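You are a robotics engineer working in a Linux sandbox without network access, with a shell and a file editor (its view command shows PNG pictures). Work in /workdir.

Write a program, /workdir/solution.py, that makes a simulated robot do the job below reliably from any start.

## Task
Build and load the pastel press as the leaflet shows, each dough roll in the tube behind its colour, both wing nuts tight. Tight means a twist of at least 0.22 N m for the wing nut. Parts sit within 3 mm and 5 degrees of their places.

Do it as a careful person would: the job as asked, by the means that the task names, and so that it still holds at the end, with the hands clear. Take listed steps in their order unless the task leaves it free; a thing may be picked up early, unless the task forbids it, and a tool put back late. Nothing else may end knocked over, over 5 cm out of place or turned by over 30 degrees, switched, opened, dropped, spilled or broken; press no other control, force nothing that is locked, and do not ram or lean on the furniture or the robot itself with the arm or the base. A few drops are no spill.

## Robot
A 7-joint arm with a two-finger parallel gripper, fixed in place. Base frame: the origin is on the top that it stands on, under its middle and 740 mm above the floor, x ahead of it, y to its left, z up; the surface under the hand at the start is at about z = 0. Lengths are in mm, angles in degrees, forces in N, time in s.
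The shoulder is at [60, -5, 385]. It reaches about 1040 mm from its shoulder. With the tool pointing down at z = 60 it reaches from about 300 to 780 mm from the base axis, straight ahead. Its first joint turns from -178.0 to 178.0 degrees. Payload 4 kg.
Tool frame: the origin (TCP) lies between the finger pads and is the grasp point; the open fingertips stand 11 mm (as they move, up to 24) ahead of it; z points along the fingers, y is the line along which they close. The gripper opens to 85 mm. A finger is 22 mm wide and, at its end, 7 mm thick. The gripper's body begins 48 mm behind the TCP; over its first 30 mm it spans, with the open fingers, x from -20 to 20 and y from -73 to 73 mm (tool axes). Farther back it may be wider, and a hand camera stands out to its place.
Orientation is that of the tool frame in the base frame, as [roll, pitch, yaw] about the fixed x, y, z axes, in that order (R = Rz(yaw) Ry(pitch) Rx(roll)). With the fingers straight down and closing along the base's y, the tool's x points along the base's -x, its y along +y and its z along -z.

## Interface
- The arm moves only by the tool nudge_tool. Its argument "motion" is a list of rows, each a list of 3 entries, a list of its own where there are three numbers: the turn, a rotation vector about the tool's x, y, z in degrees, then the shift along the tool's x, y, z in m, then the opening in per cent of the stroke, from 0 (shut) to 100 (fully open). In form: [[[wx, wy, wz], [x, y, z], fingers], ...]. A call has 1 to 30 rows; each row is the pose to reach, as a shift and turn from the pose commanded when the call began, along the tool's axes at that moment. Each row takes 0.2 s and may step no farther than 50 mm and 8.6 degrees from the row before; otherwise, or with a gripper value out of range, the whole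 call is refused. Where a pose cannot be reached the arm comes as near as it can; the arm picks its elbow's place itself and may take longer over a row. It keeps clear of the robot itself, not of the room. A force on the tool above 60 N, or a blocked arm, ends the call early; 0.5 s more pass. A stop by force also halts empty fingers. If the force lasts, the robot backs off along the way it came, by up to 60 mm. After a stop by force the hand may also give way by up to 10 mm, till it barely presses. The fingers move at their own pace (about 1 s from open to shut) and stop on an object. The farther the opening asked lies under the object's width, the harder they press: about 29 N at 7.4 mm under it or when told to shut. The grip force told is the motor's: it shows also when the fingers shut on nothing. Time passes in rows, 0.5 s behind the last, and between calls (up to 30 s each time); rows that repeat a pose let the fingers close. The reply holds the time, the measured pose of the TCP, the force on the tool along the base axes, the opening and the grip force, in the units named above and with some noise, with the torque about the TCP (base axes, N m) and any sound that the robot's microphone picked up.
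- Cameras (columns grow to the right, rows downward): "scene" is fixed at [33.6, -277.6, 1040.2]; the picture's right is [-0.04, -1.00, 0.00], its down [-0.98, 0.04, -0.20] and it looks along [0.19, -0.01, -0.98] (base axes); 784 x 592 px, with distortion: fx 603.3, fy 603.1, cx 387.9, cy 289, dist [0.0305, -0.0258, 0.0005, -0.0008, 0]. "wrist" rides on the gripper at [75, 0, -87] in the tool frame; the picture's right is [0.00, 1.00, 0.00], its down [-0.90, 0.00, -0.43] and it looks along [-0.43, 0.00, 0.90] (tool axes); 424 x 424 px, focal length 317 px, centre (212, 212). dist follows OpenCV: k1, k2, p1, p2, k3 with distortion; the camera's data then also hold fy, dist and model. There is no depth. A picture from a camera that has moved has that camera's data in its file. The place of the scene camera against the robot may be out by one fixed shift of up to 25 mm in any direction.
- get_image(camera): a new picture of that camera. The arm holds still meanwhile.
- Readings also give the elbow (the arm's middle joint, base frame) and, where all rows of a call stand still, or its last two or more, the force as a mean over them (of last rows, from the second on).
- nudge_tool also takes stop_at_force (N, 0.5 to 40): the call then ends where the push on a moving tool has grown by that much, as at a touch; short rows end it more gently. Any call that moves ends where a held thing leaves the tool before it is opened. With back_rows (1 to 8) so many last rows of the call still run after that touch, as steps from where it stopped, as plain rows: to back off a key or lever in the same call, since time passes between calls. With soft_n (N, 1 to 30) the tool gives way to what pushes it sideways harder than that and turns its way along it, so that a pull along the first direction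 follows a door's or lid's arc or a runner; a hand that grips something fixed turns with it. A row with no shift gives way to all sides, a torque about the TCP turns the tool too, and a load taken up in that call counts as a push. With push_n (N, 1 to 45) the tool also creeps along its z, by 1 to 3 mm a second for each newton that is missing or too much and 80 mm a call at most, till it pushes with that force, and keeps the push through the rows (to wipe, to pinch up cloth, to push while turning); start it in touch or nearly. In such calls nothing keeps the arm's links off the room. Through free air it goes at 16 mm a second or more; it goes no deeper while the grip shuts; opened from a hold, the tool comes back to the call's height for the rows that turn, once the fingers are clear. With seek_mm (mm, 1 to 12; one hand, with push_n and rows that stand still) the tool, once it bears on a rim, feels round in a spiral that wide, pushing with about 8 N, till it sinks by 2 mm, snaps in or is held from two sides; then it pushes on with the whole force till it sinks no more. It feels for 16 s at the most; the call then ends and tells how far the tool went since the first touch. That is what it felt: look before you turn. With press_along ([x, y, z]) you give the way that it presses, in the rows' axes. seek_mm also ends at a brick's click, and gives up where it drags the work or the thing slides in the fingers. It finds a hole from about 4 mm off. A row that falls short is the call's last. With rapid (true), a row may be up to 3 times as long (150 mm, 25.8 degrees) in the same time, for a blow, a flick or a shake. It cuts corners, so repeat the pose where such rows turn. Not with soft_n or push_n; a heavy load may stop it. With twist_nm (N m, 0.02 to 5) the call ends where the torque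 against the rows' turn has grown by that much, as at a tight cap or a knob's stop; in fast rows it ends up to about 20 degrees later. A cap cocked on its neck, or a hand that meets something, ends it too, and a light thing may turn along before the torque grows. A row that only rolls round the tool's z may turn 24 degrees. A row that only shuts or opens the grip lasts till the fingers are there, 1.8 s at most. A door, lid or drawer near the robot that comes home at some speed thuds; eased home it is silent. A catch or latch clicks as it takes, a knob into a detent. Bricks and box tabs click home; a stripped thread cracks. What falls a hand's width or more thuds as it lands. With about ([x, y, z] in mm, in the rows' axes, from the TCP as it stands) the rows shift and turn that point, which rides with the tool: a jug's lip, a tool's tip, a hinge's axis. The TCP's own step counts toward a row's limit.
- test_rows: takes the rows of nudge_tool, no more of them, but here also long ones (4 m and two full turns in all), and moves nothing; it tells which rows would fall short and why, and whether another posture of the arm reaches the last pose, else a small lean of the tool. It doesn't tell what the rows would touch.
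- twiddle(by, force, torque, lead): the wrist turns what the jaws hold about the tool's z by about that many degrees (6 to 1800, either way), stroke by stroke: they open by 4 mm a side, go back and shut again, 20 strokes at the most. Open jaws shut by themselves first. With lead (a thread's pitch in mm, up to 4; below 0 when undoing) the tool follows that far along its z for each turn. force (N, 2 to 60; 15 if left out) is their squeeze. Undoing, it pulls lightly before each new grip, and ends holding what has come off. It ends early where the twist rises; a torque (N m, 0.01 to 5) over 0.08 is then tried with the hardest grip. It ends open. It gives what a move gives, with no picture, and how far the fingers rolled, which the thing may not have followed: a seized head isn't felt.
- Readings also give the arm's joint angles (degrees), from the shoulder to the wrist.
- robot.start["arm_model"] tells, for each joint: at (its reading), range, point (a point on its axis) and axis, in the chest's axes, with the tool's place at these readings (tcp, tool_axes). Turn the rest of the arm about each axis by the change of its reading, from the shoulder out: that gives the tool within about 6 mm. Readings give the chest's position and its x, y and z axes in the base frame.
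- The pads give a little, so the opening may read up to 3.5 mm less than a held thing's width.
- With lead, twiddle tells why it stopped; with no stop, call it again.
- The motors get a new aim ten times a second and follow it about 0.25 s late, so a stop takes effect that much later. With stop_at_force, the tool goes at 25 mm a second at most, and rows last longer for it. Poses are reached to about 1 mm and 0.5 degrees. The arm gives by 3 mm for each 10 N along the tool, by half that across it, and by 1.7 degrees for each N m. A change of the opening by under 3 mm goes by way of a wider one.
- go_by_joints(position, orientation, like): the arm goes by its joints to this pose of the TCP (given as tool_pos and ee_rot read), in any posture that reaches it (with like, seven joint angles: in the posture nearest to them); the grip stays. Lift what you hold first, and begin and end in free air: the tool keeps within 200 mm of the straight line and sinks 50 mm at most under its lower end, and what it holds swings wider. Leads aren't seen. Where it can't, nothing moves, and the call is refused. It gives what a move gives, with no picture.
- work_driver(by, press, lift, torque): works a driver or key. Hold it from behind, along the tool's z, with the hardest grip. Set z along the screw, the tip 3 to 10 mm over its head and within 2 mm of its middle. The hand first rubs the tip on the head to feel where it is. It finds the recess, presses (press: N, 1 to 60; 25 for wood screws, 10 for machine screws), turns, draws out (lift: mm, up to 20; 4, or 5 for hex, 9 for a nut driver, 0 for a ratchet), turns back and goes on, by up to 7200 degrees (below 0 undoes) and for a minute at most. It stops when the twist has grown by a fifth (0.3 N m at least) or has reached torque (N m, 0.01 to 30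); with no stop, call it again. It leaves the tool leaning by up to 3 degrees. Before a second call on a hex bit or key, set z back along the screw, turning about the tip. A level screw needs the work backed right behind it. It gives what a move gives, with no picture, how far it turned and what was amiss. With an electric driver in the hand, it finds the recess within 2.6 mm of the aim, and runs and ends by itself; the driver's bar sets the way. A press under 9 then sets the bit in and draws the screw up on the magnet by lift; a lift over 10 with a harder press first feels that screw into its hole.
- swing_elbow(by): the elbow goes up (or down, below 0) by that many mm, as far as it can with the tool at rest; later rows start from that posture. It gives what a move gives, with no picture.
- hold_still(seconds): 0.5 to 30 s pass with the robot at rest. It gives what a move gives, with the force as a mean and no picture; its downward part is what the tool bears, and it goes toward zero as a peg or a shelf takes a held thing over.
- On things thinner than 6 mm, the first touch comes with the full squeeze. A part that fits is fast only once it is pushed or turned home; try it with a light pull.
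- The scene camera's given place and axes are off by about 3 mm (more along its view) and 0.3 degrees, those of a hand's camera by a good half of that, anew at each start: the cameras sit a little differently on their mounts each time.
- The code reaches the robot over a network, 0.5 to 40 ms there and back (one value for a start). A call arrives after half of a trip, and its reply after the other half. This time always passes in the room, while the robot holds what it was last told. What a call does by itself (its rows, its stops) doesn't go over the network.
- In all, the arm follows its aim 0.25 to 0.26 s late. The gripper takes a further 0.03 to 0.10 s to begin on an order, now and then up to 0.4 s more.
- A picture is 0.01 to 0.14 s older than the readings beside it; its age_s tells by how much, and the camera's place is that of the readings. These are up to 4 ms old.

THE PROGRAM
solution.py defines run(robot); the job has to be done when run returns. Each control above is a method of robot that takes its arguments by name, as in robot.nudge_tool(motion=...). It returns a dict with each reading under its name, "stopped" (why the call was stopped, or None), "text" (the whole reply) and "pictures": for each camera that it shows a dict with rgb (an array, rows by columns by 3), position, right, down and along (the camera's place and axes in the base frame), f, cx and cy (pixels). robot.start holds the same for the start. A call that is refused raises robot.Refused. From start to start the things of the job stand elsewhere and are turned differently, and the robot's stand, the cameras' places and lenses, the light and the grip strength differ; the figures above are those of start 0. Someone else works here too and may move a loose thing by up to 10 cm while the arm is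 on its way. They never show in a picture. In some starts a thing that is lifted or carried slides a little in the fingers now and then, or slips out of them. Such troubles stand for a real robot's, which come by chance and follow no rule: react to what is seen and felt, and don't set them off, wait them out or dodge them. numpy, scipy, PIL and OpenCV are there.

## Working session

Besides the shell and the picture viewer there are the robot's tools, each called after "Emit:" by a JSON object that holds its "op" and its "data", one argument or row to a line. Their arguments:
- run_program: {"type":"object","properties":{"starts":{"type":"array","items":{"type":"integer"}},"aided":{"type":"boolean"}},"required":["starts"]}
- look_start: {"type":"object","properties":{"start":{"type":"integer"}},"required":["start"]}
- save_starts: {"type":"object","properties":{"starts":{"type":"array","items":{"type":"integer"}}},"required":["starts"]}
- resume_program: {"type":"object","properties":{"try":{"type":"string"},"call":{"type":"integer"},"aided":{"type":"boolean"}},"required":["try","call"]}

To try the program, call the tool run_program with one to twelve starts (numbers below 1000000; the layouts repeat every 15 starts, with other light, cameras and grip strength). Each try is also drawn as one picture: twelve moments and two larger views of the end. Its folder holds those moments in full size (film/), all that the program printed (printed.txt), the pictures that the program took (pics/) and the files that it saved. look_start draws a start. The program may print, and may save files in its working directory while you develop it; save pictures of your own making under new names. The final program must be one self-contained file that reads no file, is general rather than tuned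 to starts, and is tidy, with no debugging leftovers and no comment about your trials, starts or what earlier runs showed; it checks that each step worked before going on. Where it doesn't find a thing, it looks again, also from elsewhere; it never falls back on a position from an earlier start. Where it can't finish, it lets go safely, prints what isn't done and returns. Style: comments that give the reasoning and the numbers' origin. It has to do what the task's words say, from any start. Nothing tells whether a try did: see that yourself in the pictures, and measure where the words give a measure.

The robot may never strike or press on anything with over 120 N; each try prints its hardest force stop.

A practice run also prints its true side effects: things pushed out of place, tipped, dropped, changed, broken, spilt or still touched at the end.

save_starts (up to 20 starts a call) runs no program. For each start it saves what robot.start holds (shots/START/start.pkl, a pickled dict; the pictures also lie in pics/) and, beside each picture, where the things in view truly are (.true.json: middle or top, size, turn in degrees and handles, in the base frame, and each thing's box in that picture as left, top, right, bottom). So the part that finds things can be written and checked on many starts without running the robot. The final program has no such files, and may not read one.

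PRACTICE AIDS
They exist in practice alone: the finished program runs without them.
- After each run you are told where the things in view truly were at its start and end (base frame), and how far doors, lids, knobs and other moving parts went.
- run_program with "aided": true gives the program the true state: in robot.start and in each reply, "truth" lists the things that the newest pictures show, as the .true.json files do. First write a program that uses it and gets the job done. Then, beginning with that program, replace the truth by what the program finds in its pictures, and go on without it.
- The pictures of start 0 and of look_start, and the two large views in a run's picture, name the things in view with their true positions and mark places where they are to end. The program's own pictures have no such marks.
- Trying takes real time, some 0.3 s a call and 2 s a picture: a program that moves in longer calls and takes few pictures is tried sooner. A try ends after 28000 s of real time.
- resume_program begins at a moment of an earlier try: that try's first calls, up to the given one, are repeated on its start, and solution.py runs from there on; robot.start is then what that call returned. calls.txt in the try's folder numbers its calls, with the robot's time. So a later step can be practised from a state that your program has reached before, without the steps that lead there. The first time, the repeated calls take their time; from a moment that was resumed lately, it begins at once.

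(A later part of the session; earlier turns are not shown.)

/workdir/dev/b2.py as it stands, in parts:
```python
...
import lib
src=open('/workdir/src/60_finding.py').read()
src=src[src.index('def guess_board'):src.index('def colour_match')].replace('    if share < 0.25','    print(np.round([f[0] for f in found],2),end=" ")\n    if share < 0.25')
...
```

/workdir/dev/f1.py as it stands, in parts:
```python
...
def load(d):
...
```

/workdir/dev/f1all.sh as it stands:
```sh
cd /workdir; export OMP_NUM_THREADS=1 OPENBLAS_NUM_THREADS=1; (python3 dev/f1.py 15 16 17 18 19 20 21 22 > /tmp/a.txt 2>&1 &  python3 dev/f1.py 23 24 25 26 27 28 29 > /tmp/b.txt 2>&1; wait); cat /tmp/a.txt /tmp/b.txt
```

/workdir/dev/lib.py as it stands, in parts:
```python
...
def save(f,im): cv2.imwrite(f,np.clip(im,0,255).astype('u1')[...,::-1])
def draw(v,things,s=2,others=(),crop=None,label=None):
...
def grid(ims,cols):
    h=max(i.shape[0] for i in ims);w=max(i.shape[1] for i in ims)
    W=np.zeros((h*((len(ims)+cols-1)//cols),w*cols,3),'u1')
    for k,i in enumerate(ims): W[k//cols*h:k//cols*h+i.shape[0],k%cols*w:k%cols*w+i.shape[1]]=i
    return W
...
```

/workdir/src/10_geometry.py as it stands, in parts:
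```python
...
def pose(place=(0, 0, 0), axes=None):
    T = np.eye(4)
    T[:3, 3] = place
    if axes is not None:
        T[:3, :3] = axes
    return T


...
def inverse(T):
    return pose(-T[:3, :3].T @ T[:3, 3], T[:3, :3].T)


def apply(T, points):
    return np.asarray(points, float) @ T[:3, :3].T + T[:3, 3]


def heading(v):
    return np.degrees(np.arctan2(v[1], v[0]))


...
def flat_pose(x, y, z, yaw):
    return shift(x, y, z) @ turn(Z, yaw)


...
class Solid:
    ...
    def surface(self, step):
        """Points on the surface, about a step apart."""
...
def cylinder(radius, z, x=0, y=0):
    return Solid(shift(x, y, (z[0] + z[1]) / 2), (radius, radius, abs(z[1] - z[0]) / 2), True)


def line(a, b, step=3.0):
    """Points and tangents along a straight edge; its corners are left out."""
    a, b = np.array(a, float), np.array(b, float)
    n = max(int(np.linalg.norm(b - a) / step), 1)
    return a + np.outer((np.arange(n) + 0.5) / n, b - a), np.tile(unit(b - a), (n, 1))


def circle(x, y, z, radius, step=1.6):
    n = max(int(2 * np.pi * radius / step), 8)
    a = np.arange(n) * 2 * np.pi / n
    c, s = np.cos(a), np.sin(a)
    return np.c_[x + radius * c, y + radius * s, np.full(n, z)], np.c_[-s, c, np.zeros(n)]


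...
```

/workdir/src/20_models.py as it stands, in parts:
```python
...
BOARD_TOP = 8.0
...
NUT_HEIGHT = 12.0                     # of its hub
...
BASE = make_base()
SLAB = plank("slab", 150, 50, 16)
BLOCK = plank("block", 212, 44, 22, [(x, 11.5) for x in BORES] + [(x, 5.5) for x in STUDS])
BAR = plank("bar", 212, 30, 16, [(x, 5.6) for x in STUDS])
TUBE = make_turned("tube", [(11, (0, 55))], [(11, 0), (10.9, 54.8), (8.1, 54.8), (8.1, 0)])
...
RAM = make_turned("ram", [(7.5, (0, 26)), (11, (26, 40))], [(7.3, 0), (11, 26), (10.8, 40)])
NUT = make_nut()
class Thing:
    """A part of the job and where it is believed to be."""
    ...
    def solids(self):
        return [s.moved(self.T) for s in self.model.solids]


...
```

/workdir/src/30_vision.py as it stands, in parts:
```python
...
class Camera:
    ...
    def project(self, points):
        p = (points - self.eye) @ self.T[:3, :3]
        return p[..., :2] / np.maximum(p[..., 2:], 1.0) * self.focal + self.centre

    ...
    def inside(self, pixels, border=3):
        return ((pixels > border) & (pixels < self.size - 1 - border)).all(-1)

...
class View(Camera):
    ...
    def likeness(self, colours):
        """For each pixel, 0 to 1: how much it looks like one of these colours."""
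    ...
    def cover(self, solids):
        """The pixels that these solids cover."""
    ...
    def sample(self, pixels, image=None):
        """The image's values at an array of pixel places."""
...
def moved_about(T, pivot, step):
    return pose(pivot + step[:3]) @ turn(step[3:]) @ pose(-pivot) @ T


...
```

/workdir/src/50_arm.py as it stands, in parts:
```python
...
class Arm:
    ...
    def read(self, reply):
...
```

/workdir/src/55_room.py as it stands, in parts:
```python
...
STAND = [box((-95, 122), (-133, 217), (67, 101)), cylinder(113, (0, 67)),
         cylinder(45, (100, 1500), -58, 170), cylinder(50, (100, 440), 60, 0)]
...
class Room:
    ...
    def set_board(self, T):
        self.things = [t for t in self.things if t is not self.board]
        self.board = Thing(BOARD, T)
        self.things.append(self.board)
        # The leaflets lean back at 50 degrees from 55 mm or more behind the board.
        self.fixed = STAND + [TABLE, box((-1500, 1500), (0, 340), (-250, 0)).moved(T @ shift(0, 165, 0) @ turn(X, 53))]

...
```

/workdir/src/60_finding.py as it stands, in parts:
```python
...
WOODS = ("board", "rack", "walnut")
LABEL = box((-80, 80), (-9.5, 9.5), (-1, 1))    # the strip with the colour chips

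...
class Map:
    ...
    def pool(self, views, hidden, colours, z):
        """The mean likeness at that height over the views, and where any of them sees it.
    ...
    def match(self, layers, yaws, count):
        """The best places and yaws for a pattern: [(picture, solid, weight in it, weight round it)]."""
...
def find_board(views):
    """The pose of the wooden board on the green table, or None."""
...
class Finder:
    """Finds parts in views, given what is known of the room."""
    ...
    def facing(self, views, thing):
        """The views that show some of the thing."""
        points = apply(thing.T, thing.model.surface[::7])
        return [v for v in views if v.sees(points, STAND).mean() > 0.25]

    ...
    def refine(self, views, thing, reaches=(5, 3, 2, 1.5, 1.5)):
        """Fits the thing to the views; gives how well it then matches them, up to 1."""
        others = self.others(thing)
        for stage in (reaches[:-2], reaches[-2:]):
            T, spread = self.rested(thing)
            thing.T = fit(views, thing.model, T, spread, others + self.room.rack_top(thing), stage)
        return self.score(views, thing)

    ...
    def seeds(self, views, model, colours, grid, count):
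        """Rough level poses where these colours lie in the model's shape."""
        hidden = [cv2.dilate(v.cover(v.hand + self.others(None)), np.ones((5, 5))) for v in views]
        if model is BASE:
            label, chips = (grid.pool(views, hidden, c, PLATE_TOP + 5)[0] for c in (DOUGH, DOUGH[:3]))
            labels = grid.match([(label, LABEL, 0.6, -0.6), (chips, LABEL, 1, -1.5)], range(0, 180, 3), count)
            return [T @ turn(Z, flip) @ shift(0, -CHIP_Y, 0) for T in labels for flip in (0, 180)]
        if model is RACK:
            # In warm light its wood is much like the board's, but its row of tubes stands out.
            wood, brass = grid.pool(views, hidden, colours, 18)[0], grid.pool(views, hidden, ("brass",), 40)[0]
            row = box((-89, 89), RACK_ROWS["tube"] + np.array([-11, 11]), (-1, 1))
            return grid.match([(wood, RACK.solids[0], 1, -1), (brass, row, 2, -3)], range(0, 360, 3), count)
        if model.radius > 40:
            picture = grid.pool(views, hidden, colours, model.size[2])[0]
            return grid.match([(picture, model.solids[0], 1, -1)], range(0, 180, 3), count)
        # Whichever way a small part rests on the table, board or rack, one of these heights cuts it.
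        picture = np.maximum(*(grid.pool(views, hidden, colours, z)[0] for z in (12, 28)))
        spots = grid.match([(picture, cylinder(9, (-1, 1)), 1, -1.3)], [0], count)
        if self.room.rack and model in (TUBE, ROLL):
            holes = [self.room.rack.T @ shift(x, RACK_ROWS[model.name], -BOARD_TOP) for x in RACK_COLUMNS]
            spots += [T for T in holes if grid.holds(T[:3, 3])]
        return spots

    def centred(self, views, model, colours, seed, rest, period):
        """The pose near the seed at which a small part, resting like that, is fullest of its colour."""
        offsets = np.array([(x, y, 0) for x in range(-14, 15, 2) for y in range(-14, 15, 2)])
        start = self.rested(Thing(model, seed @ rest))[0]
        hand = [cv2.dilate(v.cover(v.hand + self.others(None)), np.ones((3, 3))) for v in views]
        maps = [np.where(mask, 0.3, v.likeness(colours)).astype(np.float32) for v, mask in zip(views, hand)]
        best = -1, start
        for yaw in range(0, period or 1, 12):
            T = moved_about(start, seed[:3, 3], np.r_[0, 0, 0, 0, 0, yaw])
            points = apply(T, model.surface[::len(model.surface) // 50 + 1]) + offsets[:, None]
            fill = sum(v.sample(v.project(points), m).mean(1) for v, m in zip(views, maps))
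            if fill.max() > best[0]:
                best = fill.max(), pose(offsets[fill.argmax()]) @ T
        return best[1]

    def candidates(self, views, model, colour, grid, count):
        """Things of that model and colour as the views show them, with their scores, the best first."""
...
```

View /workdir/v/a.png

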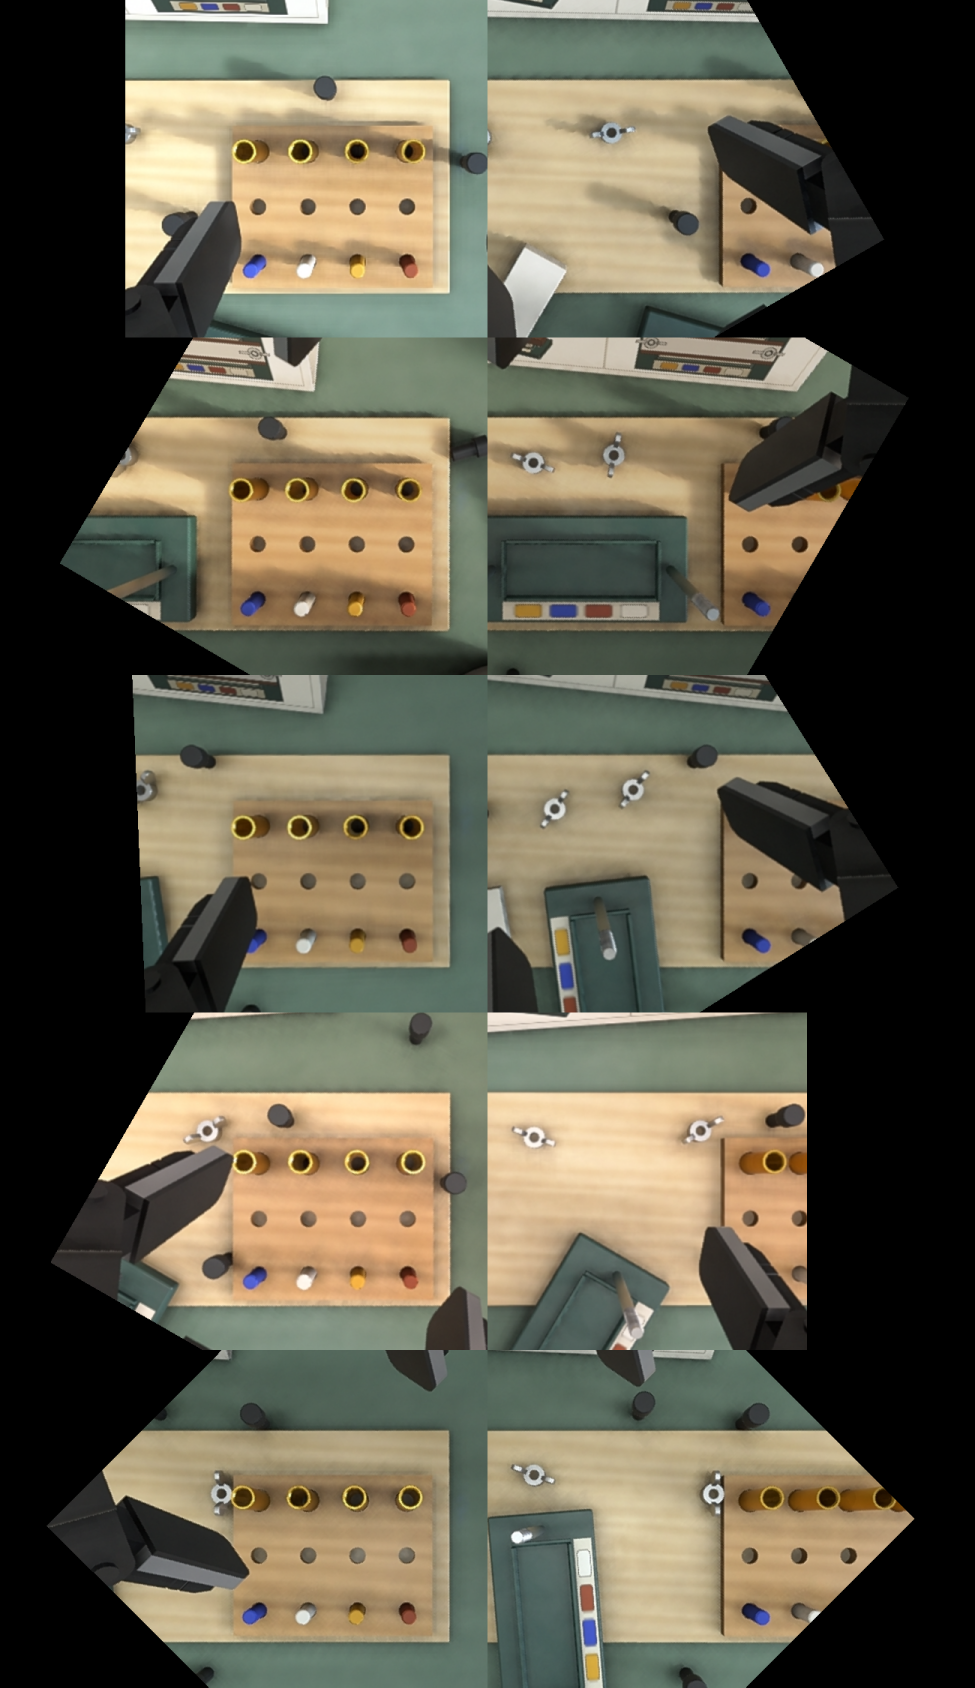

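```bash
cd /workdir; python3 - <<'E'
p='src/60_finding.py'; s=open(p).read()
s=s.replace('''        picture = np.maximum(*(grid.pool(views, hidden, colours, z)[0] for z in (12, 28)))
        spots = grid.match([(picture, cylinder(9, (-1, 1)), 1, -1.3)], [0], count)
''','''        # Round it there is table or wood, unlike round the drawings on the leaflets.
        picture = np.max([grid.pool(views, hidden, colours, z)[0] for z in (12, 20, 30)], 0)
        ground, seen = grid.pool(views, hidden, GROUND, BOARD_TOP)
        disc = cylinder(10, (-1, 1))
        spots = grid.match([(picture, disc, 1, -0.7), (seen - ground, disc, 0, -0.6)], [0], count)
''')
s=s.replace('''LABEL = box''','''GROUND = WOODS + ("green",)
LABEL = box''')
open(p,'w').write(s)
E
bash dev/f1all.sh | sed 's/.*|tub/tub/'
```

```text
tub 79 74 73 68 (55) |yel 60 (34) |blu 64 (6) |bro 69 (28) |whi 49 (38) |ram 78 77 77 72 (20) |win 64 61 (37) 37s
tub 76 75 72 71 (38) |yel 70 (28) |blu 75 (12) |bro 71 (6) |whi 56 (28) |ram 80 77 76 62 (13) |win 65 61 (28) 32s
tub 83 79 70 69 (17) |yel 66 (6) |blu 67 (11) |bro 69 (8) |whi 44 (32) |ram 76 70 67 62 (32) |win 66 64 (22) 34s
tub 75 74 72 71 (14) |yel 66 (23) |blu 70 (8) |bro 64 (8) |whi 63 (39) |ram 74 72 71 55 (14) |win 65 21!99 (19) 35s
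tub 81 79 77 68 (31) |yel 62 (23) |blu 66 (0) |bro 70 (0) |whi 46 (29) |ram 73 64 58 50 (18) |win 74 67 (19) 33s
tub 80 75 74 73 (19) |yel 68 (17) |blu 69 (10) |bro 73 (7) |whi 57 (26) |ram 74 74 73 72I (15) |win 70 66 (16) 33s
tub 77 77 77 76 (25) |yel 71 (17) |blu 75 (17) |bro 80 (0) |whi 71 (28) |ram 77 75 68L 68 (11) |win 68 60!99 (19) 34s
tub 73 71 70 70 (17) |yel 63 (19) |blu 59 (9) |bro 58 (0) |whi 57 (32) |ram 72 70 68 59L (20) |win 58 56 (12) 22s
tub 68 67 64 64 (36) |yel 58 (25) |blu 69 (8) |bro 65 (8) |whi 51!99L (46) |ram 60 59 58 47 (11) |win 62 51 (11) 34s
tub 77 75 70 67 (18) |yel 67 (25) |blu 70 (0) |bro 70 (0) |whi 59 (32) |ram 69 69 67 62L (29) |win 77 24 (18) 34s
tub 72 72 70 67 (21) |yel 66 (21) |blu 58 (8) |bro 66 (0) |whi 57 (29) |ram 71 71 68 62I (12) |win 69!84 21!5 (18) 31s
tub 78 71 69 47 (19) |yel 52 (15) |blu 62 (0) |bro 69 (6) |whi 50 (39) |ram 74 70 65 58!4 (18) |win 73 67 (11) 34s
tub 77 74 70 69 (49) |yel 63 (32) |blu 73 (3) |bro 64 (5) |whi 57 (39) |ram 77 62 58 50 (10) |win 66 25 (17) 31s
tub 72!4 70 64 58 (18) |yel 50!4 (6) |blu 37 (29) |bro 51 (0) |whi 33 (32) |ram 63 58 58 56 (40) |win 64!99 63 (16) 35s
tub 78 76 76 69 (16) |yel 72 (30) |blu 74 (0) |bro 65 (0) |whi 54 (43) |ram 76 74 74 67 (32) |win 64 63 (24) 36s
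```

```bash
cd /workdir; cat > dev/f7.py <<'E'
import sys; sys.path.insert(0,'/workdir/dev')
from f1 import *
ims=[]
for n in (18,24,25,27):
    d=glob.glob(f'runs/00[89]_start{n}')[0]
    st,views,truth=load(d); B=find_board(views)
    room=Room(None); room.set_board(B); f=Finder(room); g=Map(B,(-200,200),(0,130),3)
    c=f.candidates(views,NUT,None,g,3)
    for s,t in c[:2]:
        print(n,round(s,2),apply(inverse(B),t.middle),heading(t.T[:3,0])-heading(B[:3,0]))
        for v in f.facing(views,t)[:2]: ims.append(draw(v,[t],4,crop=60,label=f'{n} {s:.2f}'))
save('v/a.png',grid(ims,4))
E
python3 dev/f7.py
```

```text
18 0.65 [-108.24   53.56   20.09] 108.34474397989756
18 0.21 [24.6  58.86 20.33] -0.39103172543298415
24 0.75 [-50.31  65.39  19.89] 159.34415430837004
24 0.26 [27.84 75.08 19.97] 9.096984984850593
25 0.69 [-28.18  56.5   19.96] 55.97633352341164
25 0.43 [53.89 76.5  19.07] 9.906742500908306
27 0.66 [-49.98  65.54  19.42] 160.45336724540095
27 0.24 [119.04  71.94  20.72] 26.089691621462176
```

```bash
cd /workdir; python3 - <<'E'
p='src/60_finding.py'; s=open(p).read()
s=s.replace('''        maps = [np.where(mask, 0.3, v.likeness(colours)).astype(np.float32) for v, mask in zip(views, hand)]
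''','''        # Its shaded sides may have lost their colour, but they aren't table or wood either.
        maps = [np.where(mask, 0.6, v.likeness(colours) + 1 - v.likeness(GROUND)) for v, mask in zip(views, hand)]
''')
s=s.replace("model.surface[::len(model.surface) // 50 + 1]","model.surface[::len(model.surface) // 90 + 1]")
open(p,'w').write(s)
E
python3 dev/f7.py
```

```text
18 0.65 [-108.25   53.55   20.11] 108.2865103801716
18 0.54 [30.72 57.51 20.01] 7.962135041582051
24 0.75 [-50.31  65.39  19.89] 159.335432258678
24 0.21 [190.79 101.26  20.25] 150.19782414335364
25 0.69 [-28.18  56.5   19.98] 56.075976995801696
25 0.12 [40.68 67.79 20.11] -0.07181498731674152
27 0.66 [-49.99  65.56  19.4 ] 160.4772059859457
27 0.61 [124.24  72.36  20.03] 32.77099211522218
```

```bash
cd /workdir; cat > dev/f8.py <<'E'
import sys; sys.path.insert(0,'/workdir/dev')
from f1 import *
ims=[]
for n,p,yaw in ((24,(32,70),85),(25,(53,76),55),(18,(30.7,57.5),8)):
    d=glob.glob(f'runs/00[89]_start{n}')[0]
    st,views,truth=load(d); B=find_board(views)
    room=Room(None); room.set_board(B); f=Finder(room); g=Map(B,(-200,200),(0,130),3)
    print([apply(inverse(B),T[:3,3]).round() for T in f.seeds(views,NUT,('steel',),g,4)])
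    t=Thing(NUT,B@flat_pose(*p,8,yaw)); vs=f.facing(views,t); print(f.refine(vs,t),apply(inverse(B),t.middle))
    for v in vs[:2]:
        ims.append(draw(v,[t],5,crop=56))
        keep=v.rgb; v.rgb=np.dstack([v.likeness(('steel',)),1-v.likeness(GROUND),0*v.rgb[...,0]])*255; ims.append(draw(v,[t],5,crop=56)); v.rgb=keep
save('v/a.png',grid(ims,4))
E
python3 dev/f8.py
```

```text
[array([-50.,  66.,   0.]), array([34., 72.,  0.]), array([190., 102.,   0.]), array([-191.,   75.,    0.])]
0.6183374846700056 [33.96 73.37 19.69]
[array([-29.,  57.,   0.]), array([52., 75.,  0.]), array([-191.,   69.,   -0.]), array([-152.,   66.,   -0.])]
0.5569804366751193 [53.9  76.51 19.11]
[array([28., 57., -0.]), array([-110.,   54.,    0.]), array([-191.,   75.,    0.]), array([-155.,   66.,    0.])]
0.5386403632553375 [30.71 57.49 20.02]
```

View /workdir/v/a.png

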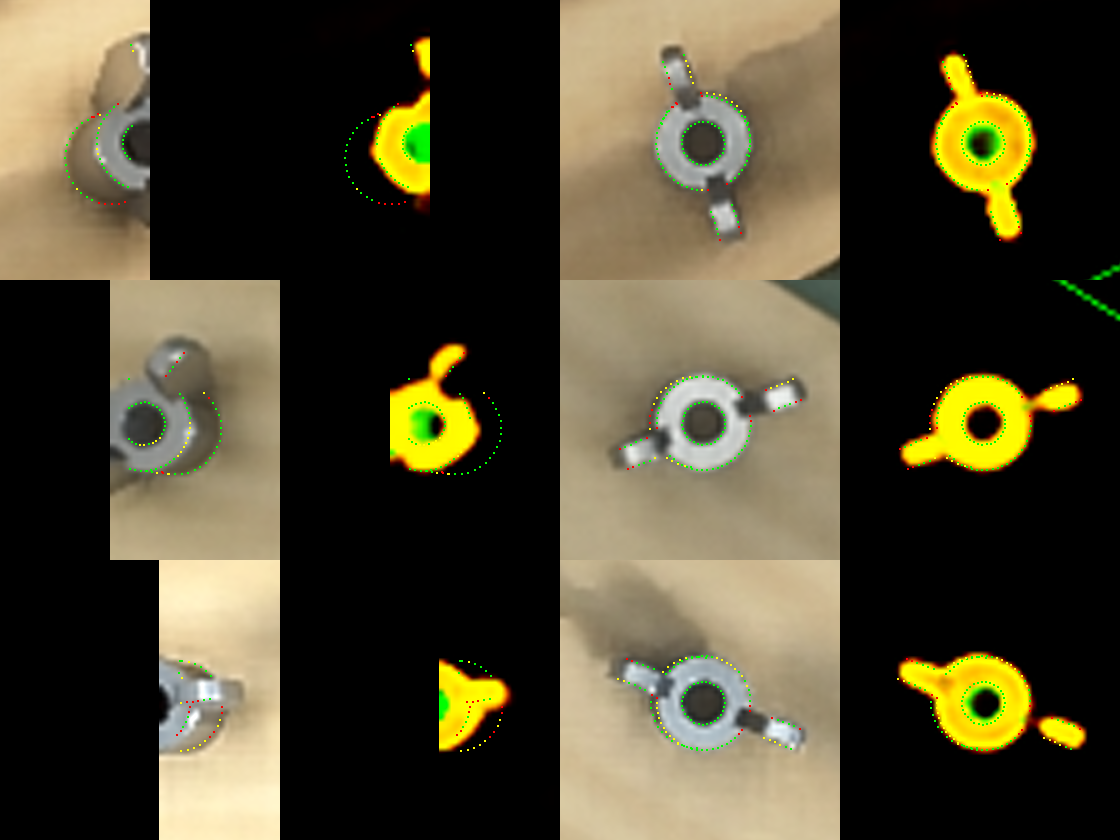

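```bash
cd /workdir; python3 - <<'E'
p='src/60_finding.py'; s=open(p).read()
s=s.replace('''        best = -1, start
        for yaw in range(0, period or 1, 12):
            T = moved_about(start, seed[:3, 3], np.r_[0, 0, 0, 0, 0, yaw])
            points = apply(T, model.surface[::len(model.surface) // 90 + 1]) + offsets[:, None]
            fill = sum(v.sample(v.project(points), m).mean(1) for v, m in zip(views, maps))
''','''        # A nut's sides mirror what it lies on; only its top looks like steel.
        points = NUT_TOP if model is NUT else model.surface[::len(model.surface) // 90 + 1]
        best = -1, start
        for yaw in range(0, period or 1, 12):
            T = moved_about(start, seed[:3, 3], np.r_[0, 0, 0, 0, 0, yaw])
            pixels = [v.project(apply(T, points) + offsets[:, None]) for v in views]
            fill = sum(np.where(v.inside(p), v.sample(p, m), 0.6).mean(1) for v, p, m in zip(views, pixels, maps))
''')
s=s.replace('''LABEL = box''','''NUT_TOP = np.vstack([circle(0, 0, NUT_HEIGHT, r, 3)[0] for r in (7, 10)]
                    + [line((12 * side, 0, 20), (22 * side, 0, 22), 1)[0] for side in (-1, 1)])
LABEL = box''')
open(p,'w').write(s)
E
python3 dev/f7.py
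```

```text
18 0.65 [-108.25   53.55   20.11] 108.28113223474499
18 0.54 [30.72 57.49 20.02] 7.8805019451030764
24 0.75 [-50.31  65.39  19.89] 159.33475559627232
24 0.62 [33.96 73.36 19.68] 77.4515134102042
25 0.69 [-28.18  56.5   19.96] 56.00524270956357
25 0.57 [53.91 76.51 19.11] 54.05383706029508
27 0.65 [-49.99  65.54  19.41] 160.8898748999936
27 0.6 [124.24  72.37  20.02] 32.804874505744856
```

```bash
cd /workdir; cat > src/62_clutter.py <<'E'


class Clutter:
    """What else stands on the table, such as leaflets and cloths: whatever hides its green in all views."""

    radius = 3000.0

    def __init__(self, views, room):
        self.T = room.board.T
        self.grid = Map(self.T, (-840, 840), (-600, 350), 6)
        ground = np.zeros(self.grid.places.shape[:2], bool)
        for view in views:
            pixels = view.project(self.grid.places)
            known = cv2.dilate(view.cover(STAND + room.solids()), np.ones((7, 7)))
            bare = np.maximum(view.likeness(("green",)), known) * (1 - view.cover(view.hand))
            ground |= view.inside(pixels) & (view.sample(pixels, bare) > 0.5)
        # Green in a leaflet's drawings is no table, and a stain of paint is no obstacle.
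        self.ground = ndimage.binary_closing(ndimage.binary_opening(ground, iterations=1), iterations=3)
        y = apply(inverse(self.T), self.grid.places)[..., 1]
        # Behind the board stand leaflets that lean back at 50 degrees, up to 250 mm; a heap of cloth is 70.
        behind = np.cumsum(~self.ground & (y > 135), 0) > 0
        depth = ndimage.maximum_filter1d(np.cumsum(behind, 0) * self.grid.step, 9, axis=1)
        self.heights = np.maximum(np.minimum(1.35 * depth, 270), 70 * (~self.ground & (y <= 135)))
        above = np.arange(0, 330, self.grid.step) >= self.heights[..., None]
        self.clearance = (ndimage.distance_transform_edt(above) - 0.5) * self.grid.step

    def distance(self, points):
        cells = np.c_[self.grid.cells(points), np.round(points[:, 2] / self.grid.step).astype(int)]
        return self.clearance[tuple(np.clip(cells, 0, np.array(self.clearance.shape) - 1).T)]

    def is_bare(self, points):
        """Whether the table or the board was seen under each point."""
        return self.ground[tuple(np.clip(self.grid.cells(points), 0, np.array(self.ground.shape) - 1).T)]
E
cat > dev/c1.py <<'E'
import sys; sys.path.insert(0,'/workdir/dev')
from f1 import *
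ims=[]
MODELS={'pastel press base':BASE,'plaster slab':SLAB,'mould block':BLOCK,'pressure bar':BAR,'mould tube':TUBE,'ram':RAM}
for n in sys.argv[1:]:
    d=glob.glob(f'runs/00[89]_start{n}')[0]
    st,views,truth=load(d); B=find_board(views)
    room=Room(None); room.set_board(B)
    for t in truth:
        m=MODELS.get(t['name'])
        if m: room.things.append(Thing(m,flat_pose(*t['centre'],t['yaw'])@pose(-m.middle)))
    t0=time.time(); c=Clutter(views,room); print(time.time()-t0)
    g=Map(B,(-840,840),(-600,350),3); im=np.zeros(g.places.shape); best=np.full(g.places.shape[:2],1e9)
    for v in views:
        px=v.project(g.places); dd=np.linalg.norm(px-212,axis=2)+1e9*(~v.inside(px)|(v.sample(px,v.cover(v.hand))>0))
        k=dd<best; im[k]=v.sample(px,v.rgb)[k]; best=np.minimum(best,dd)
    h=cv2.resize(c.heights.astype('f4'),im.shape[1::-1],interpolation=cv2.INTER_NEAREST)
    im[...,0]+=np.where(h>0,50+h/3,0)
    for l in (1,100,200): im[(h>=l)&~ndimage.binary_erosion(h>=l)]=(255,255,0)
    ims.append(np.clip(im,0,255).astype('u1')[::-1])
save('v/a.png',grid(ims,2))
E
python3 dev/c1.py 15 20 22 27 24 23
```

```text
0.9696040153503418
0.6518998146057129
0.6189522743225098
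0.9633669853210449
0.7147328853607178
0.8400580883026123
```

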